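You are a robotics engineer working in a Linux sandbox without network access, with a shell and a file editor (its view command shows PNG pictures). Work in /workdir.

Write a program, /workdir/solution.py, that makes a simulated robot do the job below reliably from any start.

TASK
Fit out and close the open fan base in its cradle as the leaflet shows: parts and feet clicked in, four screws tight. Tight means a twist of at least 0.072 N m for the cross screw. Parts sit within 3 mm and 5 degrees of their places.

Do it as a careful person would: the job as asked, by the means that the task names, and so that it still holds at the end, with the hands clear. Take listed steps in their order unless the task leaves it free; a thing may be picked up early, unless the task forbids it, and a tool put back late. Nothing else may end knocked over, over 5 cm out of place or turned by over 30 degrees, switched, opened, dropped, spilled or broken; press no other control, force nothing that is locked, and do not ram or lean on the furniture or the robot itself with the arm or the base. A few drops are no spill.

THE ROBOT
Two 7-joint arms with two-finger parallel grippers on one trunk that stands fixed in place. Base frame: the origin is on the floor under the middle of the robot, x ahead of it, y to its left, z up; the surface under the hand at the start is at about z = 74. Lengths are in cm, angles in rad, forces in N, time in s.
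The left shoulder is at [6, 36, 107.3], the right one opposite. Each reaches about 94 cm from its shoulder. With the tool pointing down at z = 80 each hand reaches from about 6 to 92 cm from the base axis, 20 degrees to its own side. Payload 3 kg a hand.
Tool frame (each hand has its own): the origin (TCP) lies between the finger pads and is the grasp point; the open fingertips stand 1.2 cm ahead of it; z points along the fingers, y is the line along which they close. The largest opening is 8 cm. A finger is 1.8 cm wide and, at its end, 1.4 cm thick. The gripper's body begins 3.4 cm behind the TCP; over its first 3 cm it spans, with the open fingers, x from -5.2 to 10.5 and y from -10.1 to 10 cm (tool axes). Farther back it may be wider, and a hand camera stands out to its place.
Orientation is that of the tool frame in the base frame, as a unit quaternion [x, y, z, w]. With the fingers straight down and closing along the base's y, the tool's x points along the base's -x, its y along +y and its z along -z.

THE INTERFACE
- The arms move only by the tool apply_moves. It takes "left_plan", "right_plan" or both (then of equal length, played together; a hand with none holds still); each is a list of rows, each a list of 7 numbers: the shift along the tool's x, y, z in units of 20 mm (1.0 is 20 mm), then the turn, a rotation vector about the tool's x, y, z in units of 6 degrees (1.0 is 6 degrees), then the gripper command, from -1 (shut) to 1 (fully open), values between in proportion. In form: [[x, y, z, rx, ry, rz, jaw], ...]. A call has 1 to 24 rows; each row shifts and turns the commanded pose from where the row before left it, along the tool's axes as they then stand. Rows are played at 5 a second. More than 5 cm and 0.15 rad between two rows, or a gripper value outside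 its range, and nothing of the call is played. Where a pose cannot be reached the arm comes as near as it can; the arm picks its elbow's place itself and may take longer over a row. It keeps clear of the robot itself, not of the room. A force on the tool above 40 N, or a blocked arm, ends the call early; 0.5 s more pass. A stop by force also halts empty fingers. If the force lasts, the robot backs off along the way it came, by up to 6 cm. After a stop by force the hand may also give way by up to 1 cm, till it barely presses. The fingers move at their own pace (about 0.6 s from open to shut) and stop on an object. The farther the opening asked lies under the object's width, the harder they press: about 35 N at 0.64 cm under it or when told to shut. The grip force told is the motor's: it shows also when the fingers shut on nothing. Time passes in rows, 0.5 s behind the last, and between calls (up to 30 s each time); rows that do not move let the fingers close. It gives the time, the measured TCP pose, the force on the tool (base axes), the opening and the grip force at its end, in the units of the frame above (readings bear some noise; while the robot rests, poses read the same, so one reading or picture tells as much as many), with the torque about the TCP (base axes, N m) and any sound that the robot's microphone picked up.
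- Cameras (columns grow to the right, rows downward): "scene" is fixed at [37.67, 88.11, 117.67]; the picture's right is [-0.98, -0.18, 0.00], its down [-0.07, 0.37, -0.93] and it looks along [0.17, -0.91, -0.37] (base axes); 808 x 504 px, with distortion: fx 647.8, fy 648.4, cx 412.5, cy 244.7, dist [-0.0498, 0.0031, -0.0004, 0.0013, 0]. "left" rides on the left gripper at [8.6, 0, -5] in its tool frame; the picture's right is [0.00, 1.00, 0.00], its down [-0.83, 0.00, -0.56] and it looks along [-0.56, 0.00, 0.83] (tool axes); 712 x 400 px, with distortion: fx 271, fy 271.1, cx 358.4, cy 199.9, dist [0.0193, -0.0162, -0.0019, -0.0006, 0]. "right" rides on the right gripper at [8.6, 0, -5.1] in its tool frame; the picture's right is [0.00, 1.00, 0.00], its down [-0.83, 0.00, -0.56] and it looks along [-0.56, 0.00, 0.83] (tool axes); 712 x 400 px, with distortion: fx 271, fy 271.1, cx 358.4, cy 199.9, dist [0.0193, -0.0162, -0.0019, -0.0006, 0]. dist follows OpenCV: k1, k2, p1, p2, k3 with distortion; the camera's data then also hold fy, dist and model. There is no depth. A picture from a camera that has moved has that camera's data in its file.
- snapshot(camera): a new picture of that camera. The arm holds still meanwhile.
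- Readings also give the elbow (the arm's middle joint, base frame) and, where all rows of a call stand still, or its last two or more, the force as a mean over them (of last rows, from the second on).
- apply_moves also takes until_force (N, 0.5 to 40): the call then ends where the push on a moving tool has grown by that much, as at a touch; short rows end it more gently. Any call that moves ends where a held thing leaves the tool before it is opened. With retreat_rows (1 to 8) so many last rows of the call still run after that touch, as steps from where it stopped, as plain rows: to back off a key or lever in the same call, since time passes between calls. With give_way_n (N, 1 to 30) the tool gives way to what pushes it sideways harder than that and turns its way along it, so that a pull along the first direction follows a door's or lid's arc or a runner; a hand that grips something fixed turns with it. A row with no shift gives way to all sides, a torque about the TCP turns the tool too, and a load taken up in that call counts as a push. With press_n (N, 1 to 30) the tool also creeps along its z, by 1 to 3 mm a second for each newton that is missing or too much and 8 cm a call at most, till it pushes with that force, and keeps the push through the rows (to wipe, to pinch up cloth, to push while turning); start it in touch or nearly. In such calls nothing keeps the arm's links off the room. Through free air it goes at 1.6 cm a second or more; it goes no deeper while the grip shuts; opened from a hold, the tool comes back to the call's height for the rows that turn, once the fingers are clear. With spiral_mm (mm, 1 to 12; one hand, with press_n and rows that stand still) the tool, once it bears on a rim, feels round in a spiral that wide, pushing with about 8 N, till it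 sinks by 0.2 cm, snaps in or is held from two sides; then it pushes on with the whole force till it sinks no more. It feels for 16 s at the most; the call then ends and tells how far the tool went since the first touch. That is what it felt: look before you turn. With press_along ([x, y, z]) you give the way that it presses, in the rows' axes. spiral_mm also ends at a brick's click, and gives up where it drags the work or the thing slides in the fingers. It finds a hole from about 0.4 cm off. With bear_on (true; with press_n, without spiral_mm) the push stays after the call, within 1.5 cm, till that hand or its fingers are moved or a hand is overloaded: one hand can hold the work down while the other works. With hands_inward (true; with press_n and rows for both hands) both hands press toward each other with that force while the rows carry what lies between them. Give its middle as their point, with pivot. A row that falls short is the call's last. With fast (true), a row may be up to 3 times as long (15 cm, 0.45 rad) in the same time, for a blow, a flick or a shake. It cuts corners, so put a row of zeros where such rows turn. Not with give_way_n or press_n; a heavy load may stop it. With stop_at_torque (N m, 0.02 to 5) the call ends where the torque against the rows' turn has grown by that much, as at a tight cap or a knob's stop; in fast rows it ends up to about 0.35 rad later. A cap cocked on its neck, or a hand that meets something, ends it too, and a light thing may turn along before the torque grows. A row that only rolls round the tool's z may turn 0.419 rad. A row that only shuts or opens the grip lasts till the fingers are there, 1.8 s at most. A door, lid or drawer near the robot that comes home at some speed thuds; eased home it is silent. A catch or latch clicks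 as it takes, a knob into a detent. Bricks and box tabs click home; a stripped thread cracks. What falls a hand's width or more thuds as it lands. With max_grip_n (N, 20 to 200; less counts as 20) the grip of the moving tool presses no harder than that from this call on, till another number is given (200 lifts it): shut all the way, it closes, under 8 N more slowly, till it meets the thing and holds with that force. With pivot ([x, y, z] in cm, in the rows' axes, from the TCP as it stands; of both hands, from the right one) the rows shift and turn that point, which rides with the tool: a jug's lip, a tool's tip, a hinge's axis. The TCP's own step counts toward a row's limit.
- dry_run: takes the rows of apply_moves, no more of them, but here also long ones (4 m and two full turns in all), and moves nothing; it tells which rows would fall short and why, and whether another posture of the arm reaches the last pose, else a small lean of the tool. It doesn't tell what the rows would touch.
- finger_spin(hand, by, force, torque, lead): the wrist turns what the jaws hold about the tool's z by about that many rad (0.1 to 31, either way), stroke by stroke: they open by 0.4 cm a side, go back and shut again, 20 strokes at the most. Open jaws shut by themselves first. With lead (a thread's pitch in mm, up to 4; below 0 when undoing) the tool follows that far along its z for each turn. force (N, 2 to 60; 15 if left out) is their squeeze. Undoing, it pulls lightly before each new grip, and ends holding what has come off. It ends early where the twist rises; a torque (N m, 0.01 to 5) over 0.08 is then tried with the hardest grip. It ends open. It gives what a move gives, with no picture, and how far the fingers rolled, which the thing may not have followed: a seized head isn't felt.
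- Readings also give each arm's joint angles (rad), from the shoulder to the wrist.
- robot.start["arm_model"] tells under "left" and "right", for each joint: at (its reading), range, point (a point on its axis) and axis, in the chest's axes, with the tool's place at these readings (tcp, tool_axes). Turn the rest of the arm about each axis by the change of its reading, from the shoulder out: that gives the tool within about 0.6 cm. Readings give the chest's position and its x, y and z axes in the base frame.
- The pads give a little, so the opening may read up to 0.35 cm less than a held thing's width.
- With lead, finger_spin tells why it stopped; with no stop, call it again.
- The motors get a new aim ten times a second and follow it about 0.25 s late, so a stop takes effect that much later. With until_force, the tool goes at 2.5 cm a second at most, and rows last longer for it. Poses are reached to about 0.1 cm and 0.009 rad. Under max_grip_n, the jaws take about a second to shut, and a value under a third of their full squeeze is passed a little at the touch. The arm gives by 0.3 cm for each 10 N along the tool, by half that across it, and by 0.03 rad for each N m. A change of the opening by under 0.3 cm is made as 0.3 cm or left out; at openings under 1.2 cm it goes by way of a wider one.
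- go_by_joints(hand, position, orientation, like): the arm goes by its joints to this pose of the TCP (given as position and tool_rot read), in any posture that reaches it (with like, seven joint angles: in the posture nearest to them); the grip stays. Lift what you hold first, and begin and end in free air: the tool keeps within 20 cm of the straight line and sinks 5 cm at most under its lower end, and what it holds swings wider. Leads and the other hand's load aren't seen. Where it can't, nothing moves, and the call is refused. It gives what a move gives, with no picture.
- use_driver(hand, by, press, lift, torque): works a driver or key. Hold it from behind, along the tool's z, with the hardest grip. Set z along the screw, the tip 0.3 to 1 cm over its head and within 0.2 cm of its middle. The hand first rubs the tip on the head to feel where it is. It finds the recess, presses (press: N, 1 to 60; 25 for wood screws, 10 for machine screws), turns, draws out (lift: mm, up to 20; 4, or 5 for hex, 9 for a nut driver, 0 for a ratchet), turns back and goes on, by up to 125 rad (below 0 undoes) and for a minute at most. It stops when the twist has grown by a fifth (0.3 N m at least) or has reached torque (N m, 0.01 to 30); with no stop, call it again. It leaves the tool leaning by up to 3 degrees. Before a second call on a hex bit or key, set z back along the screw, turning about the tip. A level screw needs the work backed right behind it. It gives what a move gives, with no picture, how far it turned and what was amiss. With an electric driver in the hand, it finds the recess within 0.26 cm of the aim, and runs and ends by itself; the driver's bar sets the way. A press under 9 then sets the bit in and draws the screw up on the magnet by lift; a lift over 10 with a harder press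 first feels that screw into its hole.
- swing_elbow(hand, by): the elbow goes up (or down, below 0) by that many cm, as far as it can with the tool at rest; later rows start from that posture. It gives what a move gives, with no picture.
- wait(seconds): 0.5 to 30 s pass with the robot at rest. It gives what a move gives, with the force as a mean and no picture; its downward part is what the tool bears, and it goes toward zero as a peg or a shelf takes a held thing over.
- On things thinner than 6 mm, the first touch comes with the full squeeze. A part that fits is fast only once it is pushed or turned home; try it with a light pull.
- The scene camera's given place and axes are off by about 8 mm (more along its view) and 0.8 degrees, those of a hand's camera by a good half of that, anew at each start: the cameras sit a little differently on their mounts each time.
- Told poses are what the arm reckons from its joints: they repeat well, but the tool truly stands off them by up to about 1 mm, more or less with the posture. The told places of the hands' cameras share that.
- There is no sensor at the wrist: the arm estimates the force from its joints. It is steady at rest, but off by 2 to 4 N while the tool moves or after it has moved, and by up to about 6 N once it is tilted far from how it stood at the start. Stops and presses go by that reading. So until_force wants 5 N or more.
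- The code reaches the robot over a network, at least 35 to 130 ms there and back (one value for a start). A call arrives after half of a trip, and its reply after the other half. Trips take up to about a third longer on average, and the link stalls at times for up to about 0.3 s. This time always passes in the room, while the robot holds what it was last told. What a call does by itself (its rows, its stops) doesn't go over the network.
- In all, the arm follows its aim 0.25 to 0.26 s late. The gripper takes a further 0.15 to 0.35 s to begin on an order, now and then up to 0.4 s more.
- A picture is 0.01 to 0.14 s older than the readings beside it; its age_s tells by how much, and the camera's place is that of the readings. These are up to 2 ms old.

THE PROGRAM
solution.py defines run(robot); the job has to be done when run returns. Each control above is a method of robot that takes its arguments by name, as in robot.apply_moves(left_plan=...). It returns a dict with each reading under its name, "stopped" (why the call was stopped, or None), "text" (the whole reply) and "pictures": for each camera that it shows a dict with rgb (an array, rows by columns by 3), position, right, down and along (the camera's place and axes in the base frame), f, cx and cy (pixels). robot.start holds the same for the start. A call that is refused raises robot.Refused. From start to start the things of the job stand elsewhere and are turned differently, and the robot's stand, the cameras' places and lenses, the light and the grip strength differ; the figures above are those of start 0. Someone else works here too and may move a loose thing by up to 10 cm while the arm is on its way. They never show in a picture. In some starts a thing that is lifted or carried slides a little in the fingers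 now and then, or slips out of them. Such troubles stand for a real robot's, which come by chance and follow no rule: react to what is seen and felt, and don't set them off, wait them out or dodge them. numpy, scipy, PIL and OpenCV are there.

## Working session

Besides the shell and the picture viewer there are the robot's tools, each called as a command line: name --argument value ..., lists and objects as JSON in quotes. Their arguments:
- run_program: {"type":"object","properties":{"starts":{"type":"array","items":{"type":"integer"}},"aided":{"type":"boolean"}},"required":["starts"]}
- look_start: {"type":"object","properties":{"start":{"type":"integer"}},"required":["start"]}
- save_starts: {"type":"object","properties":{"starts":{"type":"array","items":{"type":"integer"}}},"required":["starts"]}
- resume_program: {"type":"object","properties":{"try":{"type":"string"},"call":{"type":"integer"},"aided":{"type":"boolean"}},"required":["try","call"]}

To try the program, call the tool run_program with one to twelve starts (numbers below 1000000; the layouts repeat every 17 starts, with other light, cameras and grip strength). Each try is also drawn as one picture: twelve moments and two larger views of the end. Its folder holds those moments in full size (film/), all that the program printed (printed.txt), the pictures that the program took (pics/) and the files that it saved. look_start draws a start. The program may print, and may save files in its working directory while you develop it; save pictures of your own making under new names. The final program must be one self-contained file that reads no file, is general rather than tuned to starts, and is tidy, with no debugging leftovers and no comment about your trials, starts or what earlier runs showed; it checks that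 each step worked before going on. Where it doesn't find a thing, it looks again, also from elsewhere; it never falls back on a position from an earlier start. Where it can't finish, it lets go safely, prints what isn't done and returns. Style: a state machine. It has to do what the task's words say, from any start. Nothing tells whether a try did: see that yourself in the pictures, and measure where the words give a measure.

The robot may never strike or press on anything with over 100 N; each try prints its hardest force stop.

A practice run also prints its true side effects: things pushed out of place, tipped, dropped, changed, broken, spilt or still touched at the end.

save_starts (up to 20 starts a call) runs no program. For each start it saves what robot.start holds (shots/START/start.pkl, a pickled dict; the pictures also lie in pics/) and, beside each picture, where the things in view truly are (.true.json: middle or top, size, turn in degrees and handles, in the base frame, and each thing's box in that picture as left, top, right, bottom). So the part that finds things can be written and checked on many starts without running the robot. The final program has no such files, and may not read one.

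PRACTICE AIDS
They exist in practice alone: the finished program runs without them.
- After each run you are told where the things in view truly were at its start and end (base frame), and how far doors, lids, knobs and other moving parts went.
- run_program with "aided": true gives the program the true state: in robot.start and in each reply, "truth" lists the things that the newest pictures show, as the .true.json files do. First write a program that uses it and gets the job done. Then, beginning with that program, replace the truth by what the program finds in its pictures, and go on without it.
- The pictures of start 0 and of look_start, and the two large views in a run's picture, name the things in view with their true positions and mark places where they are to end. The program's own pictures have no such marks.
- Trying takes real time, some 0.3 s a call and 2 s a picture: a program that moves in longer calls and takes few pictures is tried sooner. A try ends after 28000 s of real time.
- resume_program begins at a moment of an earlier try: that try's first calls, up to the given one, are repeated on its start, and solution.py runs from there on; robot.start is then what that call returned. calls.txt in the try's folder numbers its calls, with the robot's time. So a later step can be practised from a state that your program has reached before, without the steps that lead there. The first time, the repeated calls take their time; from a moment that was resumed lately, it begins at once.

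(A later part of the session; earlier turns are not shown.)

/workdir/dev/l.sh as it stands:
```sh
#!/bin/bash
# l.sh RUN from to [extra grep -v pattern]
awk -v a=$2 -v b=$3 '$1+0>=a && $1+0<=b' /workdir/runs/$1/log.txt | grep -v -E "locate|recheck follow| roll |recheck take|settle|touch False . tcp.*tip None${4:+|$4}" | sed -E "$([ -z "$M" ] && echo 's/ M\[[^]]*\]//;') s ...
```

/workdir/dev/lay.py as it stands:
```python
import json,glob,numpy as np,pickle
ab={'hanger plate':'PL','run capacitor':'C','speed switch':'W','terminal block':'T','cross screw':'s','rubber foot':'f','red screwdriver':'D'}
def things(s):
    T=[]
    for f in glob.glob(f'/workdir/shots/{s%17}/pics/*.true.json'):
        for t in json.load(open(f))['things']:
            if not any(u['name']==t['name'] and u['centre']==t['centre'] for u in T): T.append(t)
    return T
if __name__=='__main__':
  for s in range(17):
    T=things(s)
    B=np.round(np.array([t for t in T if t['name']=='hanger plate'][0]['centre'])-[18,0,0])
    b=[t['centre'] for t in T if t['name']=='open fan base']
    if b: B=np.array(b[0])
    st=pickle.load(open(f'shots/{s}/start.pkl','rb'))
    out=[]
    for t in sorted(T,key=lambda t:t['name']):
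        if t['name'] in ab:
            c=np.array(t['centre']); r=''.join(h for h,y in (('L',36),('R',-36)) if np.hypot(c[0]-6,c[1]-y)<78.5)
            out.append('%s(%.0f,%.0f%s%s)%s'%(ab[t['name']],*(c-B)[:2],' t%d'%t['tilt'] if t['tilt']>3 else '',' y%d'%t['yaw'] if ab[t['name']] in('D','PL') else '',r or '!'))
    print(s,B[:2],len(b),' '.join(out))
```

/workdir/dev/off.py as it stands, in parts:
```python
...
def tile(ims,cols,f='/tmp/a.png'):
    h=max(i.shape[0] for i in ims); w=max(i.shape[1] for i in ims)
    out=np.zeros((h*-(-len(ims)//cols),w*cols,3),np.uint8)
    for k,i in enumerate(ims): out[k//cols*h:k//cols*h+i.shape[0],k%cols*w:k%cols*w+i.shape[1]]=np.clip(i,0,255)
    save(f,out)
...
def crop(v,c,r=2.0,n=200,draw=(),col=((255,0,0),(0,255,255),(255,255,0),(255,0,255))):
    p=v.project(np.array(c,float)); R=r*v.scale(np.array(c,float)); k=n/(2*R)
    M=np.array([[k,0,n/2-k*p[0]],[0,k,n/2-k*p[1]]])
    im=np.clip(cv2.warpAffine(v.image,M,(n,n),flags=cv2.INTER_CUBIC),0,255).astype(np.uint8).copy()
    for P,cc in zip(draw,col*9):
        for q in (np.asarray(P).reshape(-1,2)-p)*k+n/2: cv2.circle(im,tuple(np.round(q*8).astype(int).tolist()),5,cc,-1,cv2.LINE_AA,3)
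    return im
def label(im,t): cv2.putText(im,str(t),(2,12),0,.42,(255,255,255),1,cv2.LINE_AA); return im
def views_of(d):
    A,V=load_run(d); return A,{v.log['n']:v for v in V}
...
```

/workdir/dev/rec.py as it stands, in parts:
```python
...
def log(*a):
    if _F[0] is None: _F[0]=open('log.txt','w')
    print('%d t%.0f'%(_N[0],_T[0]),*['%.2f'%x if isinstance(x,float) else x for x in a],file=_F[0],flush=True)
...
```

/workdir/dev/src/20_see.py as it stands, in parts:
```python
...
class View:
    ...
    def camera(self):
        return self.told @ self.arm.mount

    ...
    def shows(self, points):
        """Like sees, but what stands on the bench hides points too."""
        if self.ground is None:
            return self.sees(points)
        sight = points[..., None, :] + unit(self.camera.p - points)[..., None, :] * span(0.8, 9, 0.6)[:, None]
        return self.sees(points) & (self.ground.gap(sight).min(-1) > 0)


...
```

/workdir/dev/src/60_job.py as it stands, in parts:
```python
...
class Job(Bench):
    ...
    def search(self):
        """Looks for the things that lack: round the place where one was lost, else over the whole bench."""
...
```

run_program --starts '[17,22,24,27,29,30,31,33]'

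```text
start 17: the program ran to its end; ended at 545 s after 320 calls; force stops 0; side effects: none; picture: runs/030_start17/film.png
truly, at the start (base frame, cm): hanger plate middle [77.2, 11.0, 74.6], turned -88.0 degrees; run capacitor middle [66.2, 35.2, 74.9], turned 99.0 degrees; speed switch middle [40.8, 10.6, 75.0], turned -137.0 degrees; terminal block middle [46.1, 19.6, 74.9], turned 15.0 degrees; cross screw middle [45.8, -16.2, 74.8], turned -137.0 degrees; cross screw middle [78.0, 11.7, 76.1], turned -107.0 degrees; cross screw middle [44.9, -8.1, 74.8], turned 162.0 degrees; cross screw middle [45.2, 8.5, 74.8], turned -24.0 degrees; rubber foot middle [76.3, 8.2, 75.1], turned 172.0 degrees; rubber foot middle [77.6, -5.3, 75.0], turned 141.0 degrees; rubber foot middle [73.2, -1.6, 75.0], turned 88.0 degrees; red screwdriver middle [57.7, -23.3, 75.5], turned -18.0 degrees; felt ring middle [52.5, -31.5, 74.7], turned -90.0 degrees; sleeve bush middle [58.5, -31.5, 74.7], turned -90.0 degrees; shaft spacer middle [64.5, -31.5, 74.6], turned -90.0 degrees; studded end shield middle [55.0, -42.0, 78.1], turned -84.0 degrees
truly, at the end (base frame, cm): hanger plate middle [77.2, 11.0, 74.6], turned -88.0 degrees; run capacitor middle [58.9, 16.4, 77.9], turned -90.0 degrees; terminal block middle [46.1, 19.8, 74.9], turned 15.0 degrees; cross screw middle [45.8, -16.2, 74.8], turned -137.0 degrees; cross screw middle [78.0, 11.7, 76.1], turned -107.0 degrees; cross screw middle [44.9, -8.1, 74.8], turned 162.0 degrees; cross screw middle [45.2, 8.5, 74.8], turned -24.0 degrees; rubber foot middle [76.3, 8.2, 75.1], turned 172.0 degrees; rubber foot middle [77.6, -5.3, 75.0], turned 141.0 degrees; rubber foot middle [73.2, -1.6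, 75.0], turned 88.0 degrees; solder tube middle [61.0, 52.4, 87.2], turned -90.0 degrees; studded end shield middle [55.0, -42.0, 78.1], turned -84.0 degrees; felt ring middle [52.5, -31.5, 74.7], turned -90.0 degrees; front end shield middle [55.0, -72.0, 75.5], turned -98.0 degrees; sleeve bush middle [58.5, -31.5, 74.7], turned -90.0 degrees; wound stator middle [67.5, -42.0, 75.9], turned -95.0 degrees
fit_part: dropped capacitor
fit_part: the switch is not where it was
fit_part: dropped switch
search: not found: switch
search: not found: switch
search: not found: switch
Not done: the switch is not in; the terminal block is not in; the plate is not in; a screw is out, not tight; a screw is out, not tight; a screw is out, not tight; a screw is out, not tight; a foot is not in; a foot is not in; a foot is not in
END 1 ['out', 'out', 'out', 'out'] t 543

start 22: the program ran to its end; ended at 1002 s after 629 calls; force stops 0; side effects: none; picture: runs/030_start22/film.png
truly, at the start (base frame, cm): hanger plate middle [76.8, -8.3, 74.6], turned -92.0 degrees; run capacitor middle [62.1, 16.6, 74.9], turned 33.0 degrees; speed switch middle [78.0, 16.7, 75.0], turned -148.0 degrees; terminal block middle [58.8, 9.2, 74.9], turned 33.0 degrees; cross screw middle [44.7, -25.1, 74.8], turned -79.0 degrees; cross screw middle [79.7, -8.5, 74.9], turned -109.0 degrees; cross screw middle [48.2, -14.7, 74.8], turned -127.0 degrees; cross screw middle [70.4, -24.0, 74.8], turned -48.0 degrees; rubber foot middle [44.5, -6.6, 75.0], turned 71.0 degrees; rubber foot middle [47.7, -28.9, 75.0], turned -126.0 degrees; rubber foot middle [76.8, -16.6, 75.1], turned 58.0 degrees; solder tube middle [61.0, 32.4, 87.2], turned -90.0 degrees; red screwdriver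 middle [66.7, -42.4, 75.5], turned -23.0 degrees; open fan base middle [59.0, -9.0, 77.5], turned -90.0 degrees; felt ring middle [52.5, -51.5, 74.7], turned -90.0 degrees; fuse tube middle [61.0, 39.2, 86.2], turned -90.0 degrees
truly, at the end (base frame, cm): hanger plate middle [64.0, -8.7, 80.5], turned -90.0 degrees; run capacitor middle [59.1, -3.6, 77.9], turned -90.0 degrees; speed switch middle [59.1, -9.3, 78.1], turned 90.0 degrees; terminal block middle [59.1, -14.9, 78.0], turned 90.0 degrees; cross screw middle [44.7, -25.1, 74.8], turned -79.0 degrees; cross screw middle [68.2, -22.7, 74.8], turned -109.0 degrees; cross screw middle [48.2, -14.7, 74.8], turned -127.0 degrees; cross screw middle [70.4, -24.0, 74.8], turned -48.0 degrees; rubber foot middle [49.1, -6.9, 74.9], turned 69.0 degrees; rubber foot middle [47.7, -28.9, 75.0], turned -126.0 degrees; felt ring middle [52.5, -51.5, 74.7], turned -90.0 degrees; studded end shield middle [55.0, -62.0, 78.1], turned -84.0 degrees; sleeve bush middle [58.5, -51.5, 74.7], turned -90.0 degrees; shaft spacer middle [64.5, -51.5, 74.6], turned -90.0 degrees; red screwdriver middle [66.7, -42.4, 75.5], turned -23.0 degrees
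fit_part: dropped capacitor
fit_part: dropped switch
fit_part: the switch has moved
fit_part: the switch is not where it was
fit_part: dropped terminal block
make_room: dropped screw
fit_plate: dropped plate
search: not found: plate
search: not found: plate
fit_plate: the plate is not where it was
fit_plate: the bosses of the base were not seen
Not done: the plate is not in; a screw is out, not tight; a screw is out, not tight; a screw is out, not tight; a screw is out, not tight; a foot is not in; a foot is not in; a foot is not in
END 3 ['out', 'out', 'out', 'out'] t 1001

start 24: the program ran to its end; ended at 636 s after 389 calls; force stops 0; side effects: none; picture: runs/030_start24/film.png
truly, at the start (base frame, cm): hanger plate middle [77.2, 1.0, 74.6], turned -88.0 degrees; run capacitor middle [75.5, 26.7, 74.9], turned 119.0 degrees; speed switch middle [43.4, 2.4, 75.0], turned -6.0 degrees; terminal block middle [63.8, 24.7, 74.9], turned 146.0 degrees; cross screw middle [43.0, 10.3, 74.8], turned -16.0 degrees; cross screw middle [71.5, 1.4, 74.9], turned -121.0 degrees; cross screw middle [65.8, -14.6, 74.8], turned -70.0 degrees; cross screw middle [73.8, 4.6, 74.9], turned -105.0 degrees; rubber foot middle [43.4, -11.2, 75.0], turned -78.0 degrees; rubber foot middle [77.3, -19.5, 75.0], turned -82.0 degrees; rubber foot middle [72.7, -6.9, 75.1], turned -107.0 degrees; solder tube middle [61.0, 42.4, 87.2], turned -90.0 degrees; red screwdriver middle [71.7, -29.1, 75.5], turned 1.0 degrees; felt ring middle [52.5, -41.5, 74.7], turned -90.0 degrees; sleeve bush middle [58.5, -41.5, 74.7], turned -90.0 degrees; open fan base middle [59.0, 1.0, 77.5], turned -90.0 degrees
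truly, at the end (base frame, cm): hanger plate middle [77.2, 1.0, 74.6], turned -88.0 degrees; run capacitor middle [59.0, 6.1, 77.9], turned -90.0 degrees; speed switch middle [59.0, 0.5, 78.1], turned -90.0 degrees; terminal block middle [74.1, -3.6, 75.1], turned -145.0 degrees; cross screw middle [71.5, 1.4, 74.9], turned -121.0 degrees; cross screw middle [65.8, -14.6, 74.8], turned -70.0 degrees; cross screw middle [73.8, 4.6, 74.9], turned -105.0 degrees; rubber foot middle [43.4, -11.2, 75.0], turned -78.0 degrees; rubber foot middle [77.3, -19.5, 75.0], turned -82.0 degrees; rubber foot middle [73.2, -7.1, 75.0], turned -108.0 degrees; solder tube middle [61.0, 42.4, 87.2], turned -90.0 degrees; studded end shield middle [55.0, -52.0, 78.1], turned -84.0 degrees; felt ring middle [52.5, -41.5, 74.7], turned -90.0 degrees; sleeve bush middle [58.5, -41.5, 74.7], turned -90.0 degrees; shaft spacer middle [64.5, -41.5, 74.6], turned -90.0 degrees; wound stator middle [67.5, -52.0, 75.9], turned -95.0 degrees
fit_part: the capacitor is not where it was
fit_part: dropped capacitor
fit_part: dropped switch
fit_part: dropped terminal block
search: not found: terminal block
search: not found: terminal block
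search: not found: terminal block
Not done: the terminal block is not in; the plate is not in; a screw is out, not tight; a screw is out, not tight; a screw is out, not tight; a screw is out, not tight; a foot is not in; a foot is not in; a foot is not in
END 2 ['out', 'out', 'out', 'out'] t 635

start 27: the program ran to its end; ended at 463 s after 285 calls; force stops 0; side effects: none; picture: runs/030_start27/film.png
truly, at the start (base frame, cm): hanger plate middle [77.2, 1.0, 74.6], turned -88.0 degrees; run capacitor middle [64.3, 23.0, 74.9], turned -106.0 degrees; speed switch middle [77.8, 18.8, 75.0], turned -48.0 degrees; terminal block middle [82.1, 27.3, 74.9], turned -168.0 degrees; cross screw middle [47.5, 2.1, 74.8], turned 180.0 degrees; cross screw middle [69.2, -15.9, 74.8], turned -40.0 degrees; cross screw middle [68.8, -21.1, 74.8], turned 133.0 degrees; cross screw middle [69.7, 11.4, 74.8], turned 108.0 degrees; rubber foot middle [75.2, -8.9, 75.1], turned 73.0 degrees; rubber foot middle [49.1, -10.0, 75.0], turned -145.0 degrees; rubber foot middle [46.8, -17.9, 75.0], turned -27.0 degrees; solder tube middle [61.0, 42.4, 87.2], turned -90.0 degrees; fuse tube middle [61.0, 49.2, 86.2], turned -90.0 degrees; round capacitor middle [61.0, 56.0, 86.9], turned -90.0 degrees; red screwdriver middle [64.7, -27.0, 75.5], turned -1.0 degrees; felt ring middle [52.5, -41.5, 74.7], turned -90.0 degrees
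truly, at the end (base frame, cm): hanger plate middle [77.2, 1.0, 74.6], turned -88.0 degrees; run capacitor middle [59.0, 6.3, 77.9], turned -90.0 degrees; speed switch middle [59.0, 0.6, 78.1], turned -90.0 degrees; terminal block middle [62.2, -3.3, 77.3], turned 83.0 degrees; cross screw middle [47.5, 2.1, 74.8], turned 180.0 degrees; cross screw middle [69.2, -15.9, 74.8], turned -40.0 degrees; cross screw middle [68.8, -21.1, 74.8], turned 133.0 degrees; cross screw middle [69.7, 11.4, 74.8], turned 108.0 degrees; rubber foot middle [75.2, -8.9, 75.1], turned 73.0 degrees; rubber foot middle [49.1, -10.0, 75.0], turned -145.0 degrees; rubber foot middle [46.8, -17.9, 75.0], turned -27.0 degrees; checked towel middle [41.1, 69.5, 83.6], its own corners [[27.1, 51.6, 83.6], [55.0, 51.8, 83.6], [54.4, 87.2, 83.6], [27.4, 87.3, 83.6]], 99% lying open; fuse tube middle [61.0, 49.2, 86.2], turned -90.0 degrees; solder tube middle [61.0, 42.4, 87.2], turned -90.0 degrees; round capacitor middle [61.0, 56.0, 86.9], turned -90.0 degrees; oil bottle middle [61.0, 62.8, 89.0], turned -90.0 degrees
fit_part: dropped capacitor
fit_part: dropped terminal block
search: not found: terminal block
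search: not found: terminal block
search: not found: terminal block
Not done: the terminal block is not in; the plate is not in; a screw is out, not tight; a screw is out, not tight; a screw is out, not tight; a screw is out, not tight; a foot is not in; a foot is not in; a foot is not in
END 2 ['out', 'out', 'out', 'out'] t 462

start 29: the program ran to its end; ended at 886 s after 562 calls; force stops 0; side effects: none; picture: runs/030_start29/film.png
truly, at the start (base frame, cm): hanger plate middle [77.2, -4.0, 74.6], turned -88.0 degrees; run capacitor middle [51.4, 13.6, 74.9], turned 24.0 degrees; speed switch middle [46.2, 2.5, 75.0], turned -126.0 degrees; terminal block middle [79.9, 14.8, 74.9], turned -163.0 degrees; cross screw middle [68.4, -12.5, 74.8], turned 21.0 degrees; cross screw middle [69.7, 5.0, 74.8], turned -135.0 degrees; cross screw middle [43.3, -2.2, 74.8], turned -157.0 degrees; cross screw middle [43.4, -17.1, 74.8], turned 133.0 degrees; rubber foot middle [77.8, -4.6, 76.3], turned -148.0 degrees; rubber foot middle [70.8, -9.1, 75.0], turned 176.0 degrees; rubber foot middle [76.6, -24.0, 75.0], turned -130.0 degrees; solder tube middle [61.0, 37.4, 87.2], turned -90.0 degrees; fuse tube middle [61.0, 44.2, 86.2], turned -90.0 degrees; open fan base middle [59.0, -4.0, 77.5], turned -90.0 degrees; red screwdriver middle [60.0, -37.9, 75.5], turned -13.0 degrees; felt ring middle [52.5, -46.5, 74.7], turned -90.0 degrees
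truly, at the end (base frame, cm): hanger plate middle [58.8, -3.8, 80.3], turned -90.0 degrees; cross screw middle [56.4, 6.3, 79.9], turned 20.0 degrees; cross screw middle [56.8, -13.2, 79.9], turned -91.0 degrees; cross screw middle [49.7, -13.2, 74.3], turned -149.0 degrees; cross screw middle [60.8, -13.2, 79.9], turned 75.0 degrees; rubber foot middle [76.6, -24.0, 75.0], turned -130.0 degrees; felt ring middle [52.5, -46.5, 74.7], turned -90.0 degrees; studded end shield middle [55.0, -57.0, 78.1], turned -84.0 degrees; sleeve bush middle [58.5, -46.5, 74.7], turned -90.0 degrees; red screwdriver middle [60.0, -37.9, 75.5], turned -13.0 degrees; shaft spacer middle [64.5, -46.5, 74.6], turned -90.0 degrees; wound stator middle [67.5, -57.0, 75.9], turned -95.0 degrees
fit_part: dropped capacitor
fit_part: the capacitor slipped from the fingers
fit_part: dropped switch
set_screw: dropped screw
set_screw: dropped screw
set_screw: no hand can take the screw
set_screw: no hand can take the screw
set_screw: no hand can take the screw
Not done: a screw is down, not tight; a screw is down, not tight; a screw is out, not tight; a screw is down, not tight; a foot is not in; a foot is not in; a foot is not in
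END 7 ['down', 'down', 'out', 'down'] t 885

start 30: the program ran to its end; ended at 415 s after 250 calls; force stops 0; side effects: none; picture: runs/030_start30/film.png
truly, at the start (base frame, cm): hanger plate middle [76.5, -0.6, 74.6], turned -87.0 degrees; run capacitor middle [78.5, 15.7, 74.9], turned -125.0 degrees; speed switch middle [52.4, 28.3, 75.0], turned 121.0 degrees; terminal block middle [43.8, -0.1, 74.9], turned 52.0 degrees; cross screw middle [46.8, -5.3, 74.8], turned -133.0 degrees; cross screw middle [78.5, -10.1, 74.9], turned 169.0 degrees; cross screw middle [81.1, -7.8, 74.9], turned 144.0 degrees; cross screw middle [48.2, -1.5, 74.8], turned -147.0 degrees; rubber foot middle [77.9, -5.0, 75.1], turned 142.0 degrees; rubber foot middle [50.3, -14.9, 75.0], turned 31.0 degrees; rubber foot middle [46.1, -16.2, 75.0], turned -151.0 degrees; red screwdriver middle [72.3, -24.8, 75.5], turned 27.0 degrees; solder tube middle [61.0, 42.4, 87.2], turned -90.0 degrees; sleeve bush middle [58.5, -41.5, 74.7], turned -90.0 degrees; shaft spacer middle [64.5, -41.5, 74.6], turned -90.0 degrees; open fan base middle [59.0, 1.0, 77.5], turned -90.0 degrees
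truly, at the end (base frame, cm): hanger plate middle [76.5, -0.6, 74.6], turned -87.0 degrees; run capacitor middle [58.9, 6.2, 77.9], turned -90.0 degrees; speed switch middle [58.9, 0.6, 78.1], turned 90.0 degrees; cross screw middle [46.8, -5.3, 74.8], turned -133.0 degrees; cross screw middle [78.5, -10.1, 74.9], turned 169.0 degrees; cross screw middle [81.1, -7.8, 74.9], turned 144.0 degrees; cross screw middle [49.2, -1.3, 74.3], turned -87.0 degrees; rubber foot middle [77.9, -5.0, 75.1], turned 142.0 degrees; rubber foot middle [50.3, -14.9, 75.0], turned 31.0 degrees; rubber foot middle [46.1, -16.2, 75.0], turned -151.0 degrees; checked towel middle [41.1, 69.5, 83.6], its own corners [[27.0, 51.7, 83.6], [55.0, 51.8, 83.6], [54.3, 87.2, 83.6], [27.4, 87.4, 83.6]], 99% lying open; fuse tube middle [61.0, 49.2, 86.2], turned -90.0 degrees; solder tube middle [61.0, 42.4, 87.2], turned -90.0 degrees; round capacitor middle [61.0, 56.0, 86.9], turned -90.0 degrees; oil bottle middle [61.0, 62.8, 89.0], turned -90.0 degrees; studded end shield middle [55.0, -52.0, 78.1], turned -84.0 degrees
fit_part: dropped terminal block
search: not found: terminal block
search: not found: terminal block
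search: not found: terminal block
Not done: the terminal block is not in; the plate is not in; a screw is out, not tight; a screw is out, not tight; a screw is out, not tight; a screw is out, not tight; a foot is not in; a foot is not in; a foot is not in
END 2 ['out', 'out', 'out', 'out'] t 414

start 31: the program ran to its end; ended at 481 s after 282 calls; force stops 0; side effects: none; picture: runs/030_start31/film.png
truly, at the start (base frame, cm): hanger plate middle [77.2, 1.0, 74.6], turned -88.0 degrees; run capacitor middle [43.2, 4.0, 74.9], turned -126.0 degrees; speed switch middle [71.0, 22.3, 75.0], turned 174.0 degrees; terminal block middle [63.5, 28.0, 74.9], turned -179.0 degrees; cross screw middle [48.4, 9.5, 74.8], turned -80.0 degrees; cross screw middle [75.1, -21.6, 74.8], turned 124.0 degrees; cross screw middle [79.2, -5.1, 74.9], turned 79.0 degrees; cross screw middle [44.0, -14.3, 74.8], turned -24.0 degrees; rubber foot middle [73.8, -8.6, 75.1], turned 57.0 degrees; rubber foot middle [68.9, -17.0, 75.0], turned -72.0 degrees; rubber foot middle [69.7, -22.1, 75.0], turned 49.0 degrees; solder tube middle [61.0, 42.4, 87.2], turned -90.0 degrees; fuse tube middle [61.0, 49.2, 86.2], turned -90.0 degrees; red screwdriver middle [62.7, -31.6, 75.5], turned -20.0 degrees; round capacitor middle [61.0, 56.0, 86.9], turned -90.0 degrees; sleeve bush middle [58.5, -41.5, 74.7], turned -90.0 degrees
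truly, at the end (base frame, cm): hanger plate middle [77.2, 1.0, 74.6], turned -88.0 degrees; run capacitor middle [59.0, 6.3, 77.9], turned -90.0 degrees; speed switch middle [69.8, 0.2, 76.0], turned -166.0 degrees; terminal block middle [63.5, 28.0, 74.9], turned -179.0 degrees; cross screw middle [48.4, 9.5, 74.8], turned -80.0 degrees; cross screw middle [75.1, -21.6, 74.8], turned 124.0 degrees; cross screw middle [79.2, -5.1, 74.9], turned 79.0 degrees; cross screw middle [44.0, -14.3, 74.8], turned -24.0 degrees; rubber foot middle [73.8, -8.6, 75.1], turned 57.0 degrees; rubber foot middle [68.9, -17.0, 75.0], turned -72.0 degrees; rubber foot middle [69.7, -22.1, 75.0], turned 49.0 degrees; checked towel middle [41.1, 69.5, 83.6], its own corners [[27.0, 51.7, 83.6], [55.0, 51.8, 83.6], [54.3, 87.2, 83.6], [27.4, 87.4, 83.6]], 99% lying open; fuse tube middle [61.0, 49.2, 86.2], turned -90.0 degrees; solder tube middle [61.0, 42.4, 87.2], turned -90.0 degrees; round capacitor middle [61.0, 56.0, 86.9], turned -90.0 degrees; oil bottle middle [61.0, 62.8, 89.0], turned -90.0 degrees
fit_part: dropped capacitor
fit_part: dropped switch
search: not found: switch
search: not found: switch
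search: not found: switch
Not done: the switch is not in; the terminal block is not in; the plate is not in; a screw is out, not tight; a screw is out, not tight; a screw is out, not tight; a screw is out, not tight; a foot is not in; a foot is not in; a foot is not in
END 1 ['out', 'out', 'out', 'out'] t 480

start 33: the program ran to its end; ended at 801 s after 511 calls; force stops 0; side effects: none; picture: runs/030_start33/film.png
truly, at the start (base frame, cm): hanger plate middle [76.7, 3.3, 74.6], turned -91.0 degrees; run capacitor middle [51.9, 24.8, 74.9], turned 10.0 degrees; speed switch middle [67.4, 22.6, 75.0], turned 48.0 degrees; terminal block middle [43.5, 15.7, 74.9], turned 96.0 degrees; cross screw middle [71.8, 6.0, 74.9], turned -174.0 degrees; cross screw middle [48.2, -6.8, 74.8], turned 4.0 degrees; cross screw middle [64.3, -14.4, 74.8], turned -86.0 degrees; cross screw middle [53.1, -13.4, 74.8], turned 157.0 degrees; rubber foot middle [44.8, -22.3, 75.0], turned 135.0 degrees; rubber foot middle [74.5, -0.2, 75.1], turned -134.0 degrees; rubber foot middle [47.9, 6.7, 75.0], turned -154.0 degrees; solder tube middle [61.0, 42.4, 87.2], turned -90.0 degrees; fuse tube middle [61.0, 49.2, 86.2], turned -90.0 degrees; red screwdriver middle [65.1, -31.1, 75.5], turned -22.0 degrees; open fan base middle [59.0, 1.0, 77.5], turned -90.0 degrees; felt ring middle [52.5, -41.5, 74.7], turned -90.0 degrees
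truly, at the end (base frame, cm): hanger plate middle [59.1, 1.1, 80.3], turned -90.0 degrees; cross screw middle [61.4, -18.3, 76.0], turned -174.0 degrees; cross screw middle [53.1, -6.8, 76.0], turned -17.0 degrees; cross screw middle [64.3, -14.4, 74.8], turned -86.0 degrees; cross screw middle [61.2, -8.3, 79.9], turned 139.0 degrees; rubber foot middle [44.8, -22.3, 75.0], turned 135.0 degrees; rubber foot middle [41.1, 4.1, 75.0], turned -132.0 degrees; rubber foot middle [47.9, 6.7, 75.0], turned -154.0 degrees; checked towel middle [41.1, 69.5, 83.6], its own corners [[27.0, 51.7, 83.6], [55.0, 51.8, 83.6], [54.3, 87.2, 83.6], [27.4, 87.4, 83.6]], 99% lying open; fuse tube middle [61.0, 49.2, 86.2], turned -90.0 degrees; solder tube middle [61.0, 42.4, 87.2], turned -90.0 degrees; round capacitor middle [61.0, 56.0, 86.9], turned -90.0 degrees; oil bottle middle [61.0, 62.8, 89.0], turned -90.0 degrees; studded end shield middle [55.0, -52.0, 78.1], turned -84.0 degrees; felt ring middle [52.5, -41.5, 74.7], turned -90.0 degrees; copper wire reel middle [61.0, 69.1, 86.0], turned -90.0 degrees
fit_part: dropped switch
fit_part: dropped terminal block
fit_plate: dropped plate
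set_screw: dropped screw
set_screw: no hand can take the screw
set_screw: no hand can take the screw
set_screw: no hand can take the screw
set_screw: no hand can take the screw
Not done: a screw is out, not tight; a screw is down, not tight; a screw is out, not tight; a screw is out, not tight; a foot is not in; a foot is not in; a foot is not in
END 5 ['out', 'down', 'out', 'out'] t 800
```

```bash
cd /workdir/dev; for s in 17 22 24 27 29 30 31 33; do echo $s $(grep -E "DROP|TROUBLE dropped|slipped" ../runs/030_start$s/log.txt | tail -2 | sed -E 's/  */ /g; s/ F\[.*//; s/tcp \[[^]]*\]//' | tr '\n' ' '); done; cat > t30.py <<'E'
from off import *
import re
ims=[]
C={17:None,22:(64,-8.7,80.5),24:(74.1,-3.6,75.1),27:(62.2,-3.3,77.3),29:(49.7,-13.2,74.3),30:None,31:(69.8,.2,76),33:(53.1,-6.8,76)}
for s,c in C.items():
    run='030_start%d'%s; arms,V=views_of(run)
    l=[l for l in open(f'/workdir/runs/{run}/log.txt') if 'TROUBLE dropped' in l][-1]; n0=int(l.split()[0])
    if c is None: c=np.array(re.search(r'tip \[([^\]]*)',l)[1].split(),float); c[2]=77; r=9
    else: r=13 if s==22 else 5
    ns=[n for n in V if n>n0][:6]
    ims+=[label(crop(V[n],c,r,250),'%d %d'%(s,n)) for n in (ns[0],ns[3])]
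tile(ims,6)
E
python3 t30.py
```

```text
17 189 t303 DROP at row 5 of 11 192 t308 TROUBLE dropped switch ['r tip [54.42 12.53 83.47]
22 453 t691 DROP at row 7 of 11 456 t696 TROUBLE dropped plate ['r tip [59.08 -8.97 83.47]
24 280 t440 DROP at row 16 of 21 283 t446 TROUBLE dropped terminal block ['l tip [62.06 -4.99 83.52]
27 165 t252 DROP at row 18 of 22 168 t260 TROUBLE dropped terminal block ['l tip [59.72 -4.98 83.11]
29 479 t753 DROP at row 6 of 18 482 t758 TROUBLE dropped screw ['r tip [71.42 3.95 77.54]
30 130 t208 DROP at row 2 of 9 133 t212 TROUBLE dropped terminal block ['l tip [52.73 -2.86 83.49]
31 165 t276 DROP at row 10 of 17 168 t281 TROUBLE dropped switch ['l tip [66.08 0.07 83.57]
33 392 t603 DROP at row 3 of 10 395 t607 TROUBLE dropped screw ['l tip [56.85 -6.95 83.41]
```

View /tmp/a.png

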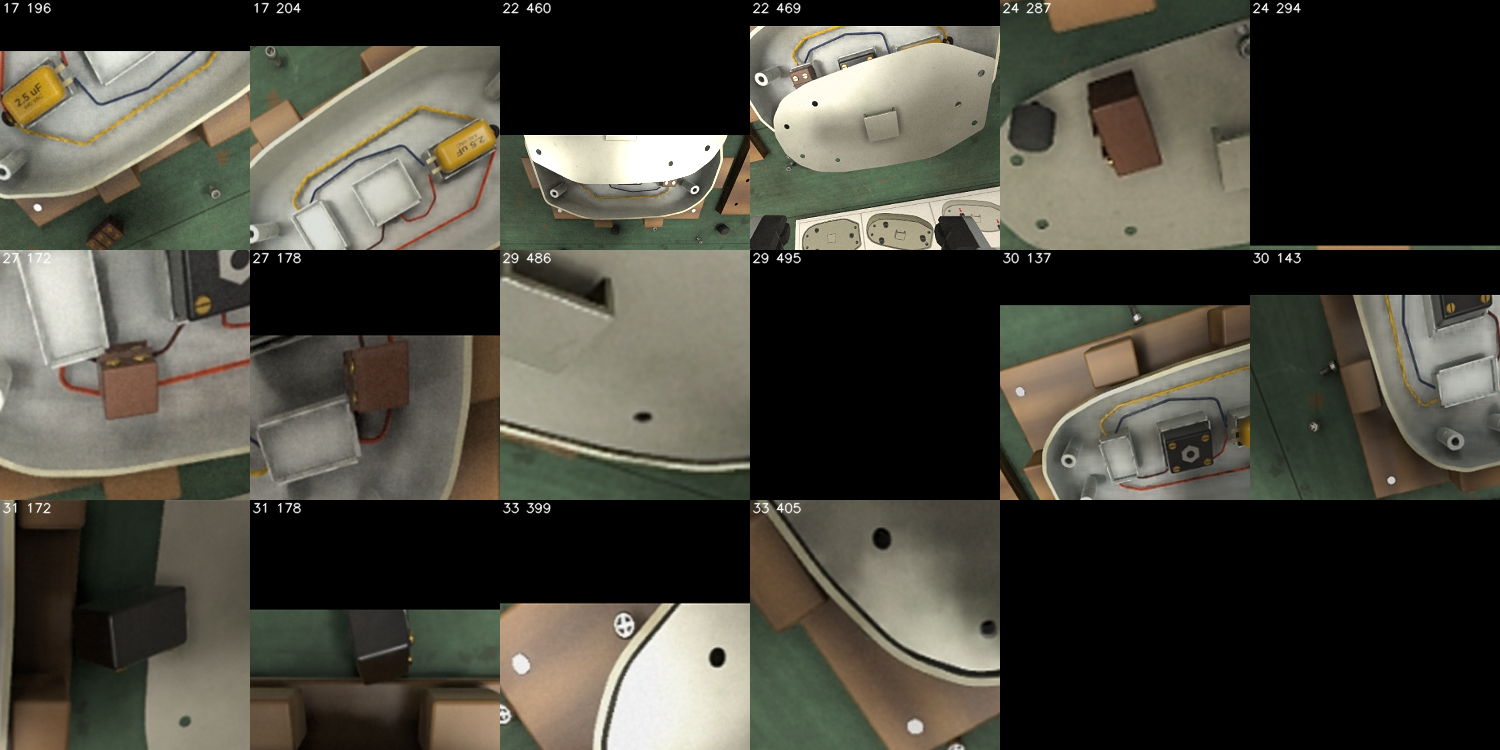

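```bash
cd /workdir/dev; cat > t30.py <<'E'
from off import *
ims=[]
for s,c,n0 in((17,(50,13,76),192),(30,(49,-2,76),133)):
    run='030_start%d'%s; arms,V=views_of(run); c=np.array(c,float)
    ns=[n for n in V if n>n0 and V[n].camera.p[0]<48 and V[n].shows(c[None]).all()][:4]
    ims+=[label(crop(V[n],c,9,300),'%d %d'%(s,n)) for n in ns]
tile(ims,4)
E
python3 t30.py; ./l.sh 030_start29 420 562 "base|spot|touch|elbow|load|offer" | cut -c1-150 | head -40
```

```text
421 inspect screw False [51.78 8.11 76.] r[0.1 0. -0.] tilt 0
433 inspect screw True [49.7 -13.11 74.36] r[-160.7 0.1 80.3] tilt 80
433 STATE set_screw cpu 67
439 inspect screw True [69.7 4.98 74.83] r[0.9 0. 0.] tilt 0
439 plan fill_hole l cost 3.0 lean -3 spin 180 pick [70.05 4.98 76.22] [-179. -3. 0.] open 2.0 hold [-0.43 -0. 1.37] -> [57. -13.3 79.1] [-135. -3. 0.
448 took screw 0.78 [-0.38 -0. 1.3] z[3. -0.]
460 STATE run_down cpu 71
460 STATE set_screw cpu 71
466 inspect screw True [68.37 -12.49 74.78] r[0.9 0. 0.] tilt 0
466 plan fill_hole r cost 6.7 lean 0 spin 180 pick [68.87 -12.48 76.16] [181. -0. 0.] open 2.0 hold [-0.5 0. 1.38] -> [56.4 6.2 79.1] [180. 0. 0.] til
479 took screw 0.78 [-0.48 0. 1.31] z[0. 0.]
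479 DROP at row 6 of 18
482 TROUBLE dropped screw ['r tcp [71.9 3.95 79.65] tip [71.42 3.95 77.54] F[-0.6 0.3 1.7] w0.00']
484 STATE search cpu 74
499 found screw 1 [(0.57, [70.4, -1.6, 74.8])]
505 inspect screw True [70.42 -1.65 74.83] r[0.1 0. 0.] tilt 0
505 STATE set_screw cpu 76
511 inspect screw True [70.41 -1.66 74.81] r[0.6 0. 0.] tilt 0
511 plan fill_hole l cost 2.7 lean 0 spin 180 pick [70.41 -1.66 76.14] [-179. -0. 0.] open 2.0 hold [0. 0. 1.33] -> [56.4 6.2 79.1] [-180. 0. 0.] tilt
520 took screw 0.78 [-0.01 0. 1.26] z[0. 0.]
532 STATE run_down cpu 80
532 STATE set_screw cpu 80
539 inspect screw True [49.68 -13.1 74.35] r[-166.6 -0.1 78.7] tilt 79
539 plan fill_hole None
539 plan plan_racking None
539 plan shift None
539 TROUBLE no hand can take the screw ['l tcp [47.82 -5.02 80.73] tip None F[0.5 0.7 0.9] w7.96']
540 STATE set_screw cpu 84
546 inspect screw True [49.66 -13.1 74.38] r[-166.1 -0.1 79.6] tilt 80
546 plan fill_hole None
546 plan plan_racking None
546 plan shift None
546 TROUBLE no hand can take the screw ['l tcp [47.84 -5.13 80.72] tip None F[0.3 -0.6 -1.4] w7.96']
547 STATE set_screw cpu 88
559 inspect screw True [49.73 -13.13 74.38] r[-159.3 0. 80.] tilt 80
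559 plan fill_hole None
559 plan plan_racking None
559 plan shift None
559 TROUBLE no hand can take the screw ['l tcp [55.06 -17.96 79.08] tip None F[1.6 0.2 2.7] w7.96']
562 END ['capacitor', 'switch', 'terminal block', 'plate', 'screw', 'screw', 'screw'] ['down', 'down', 'out', 'down']
```

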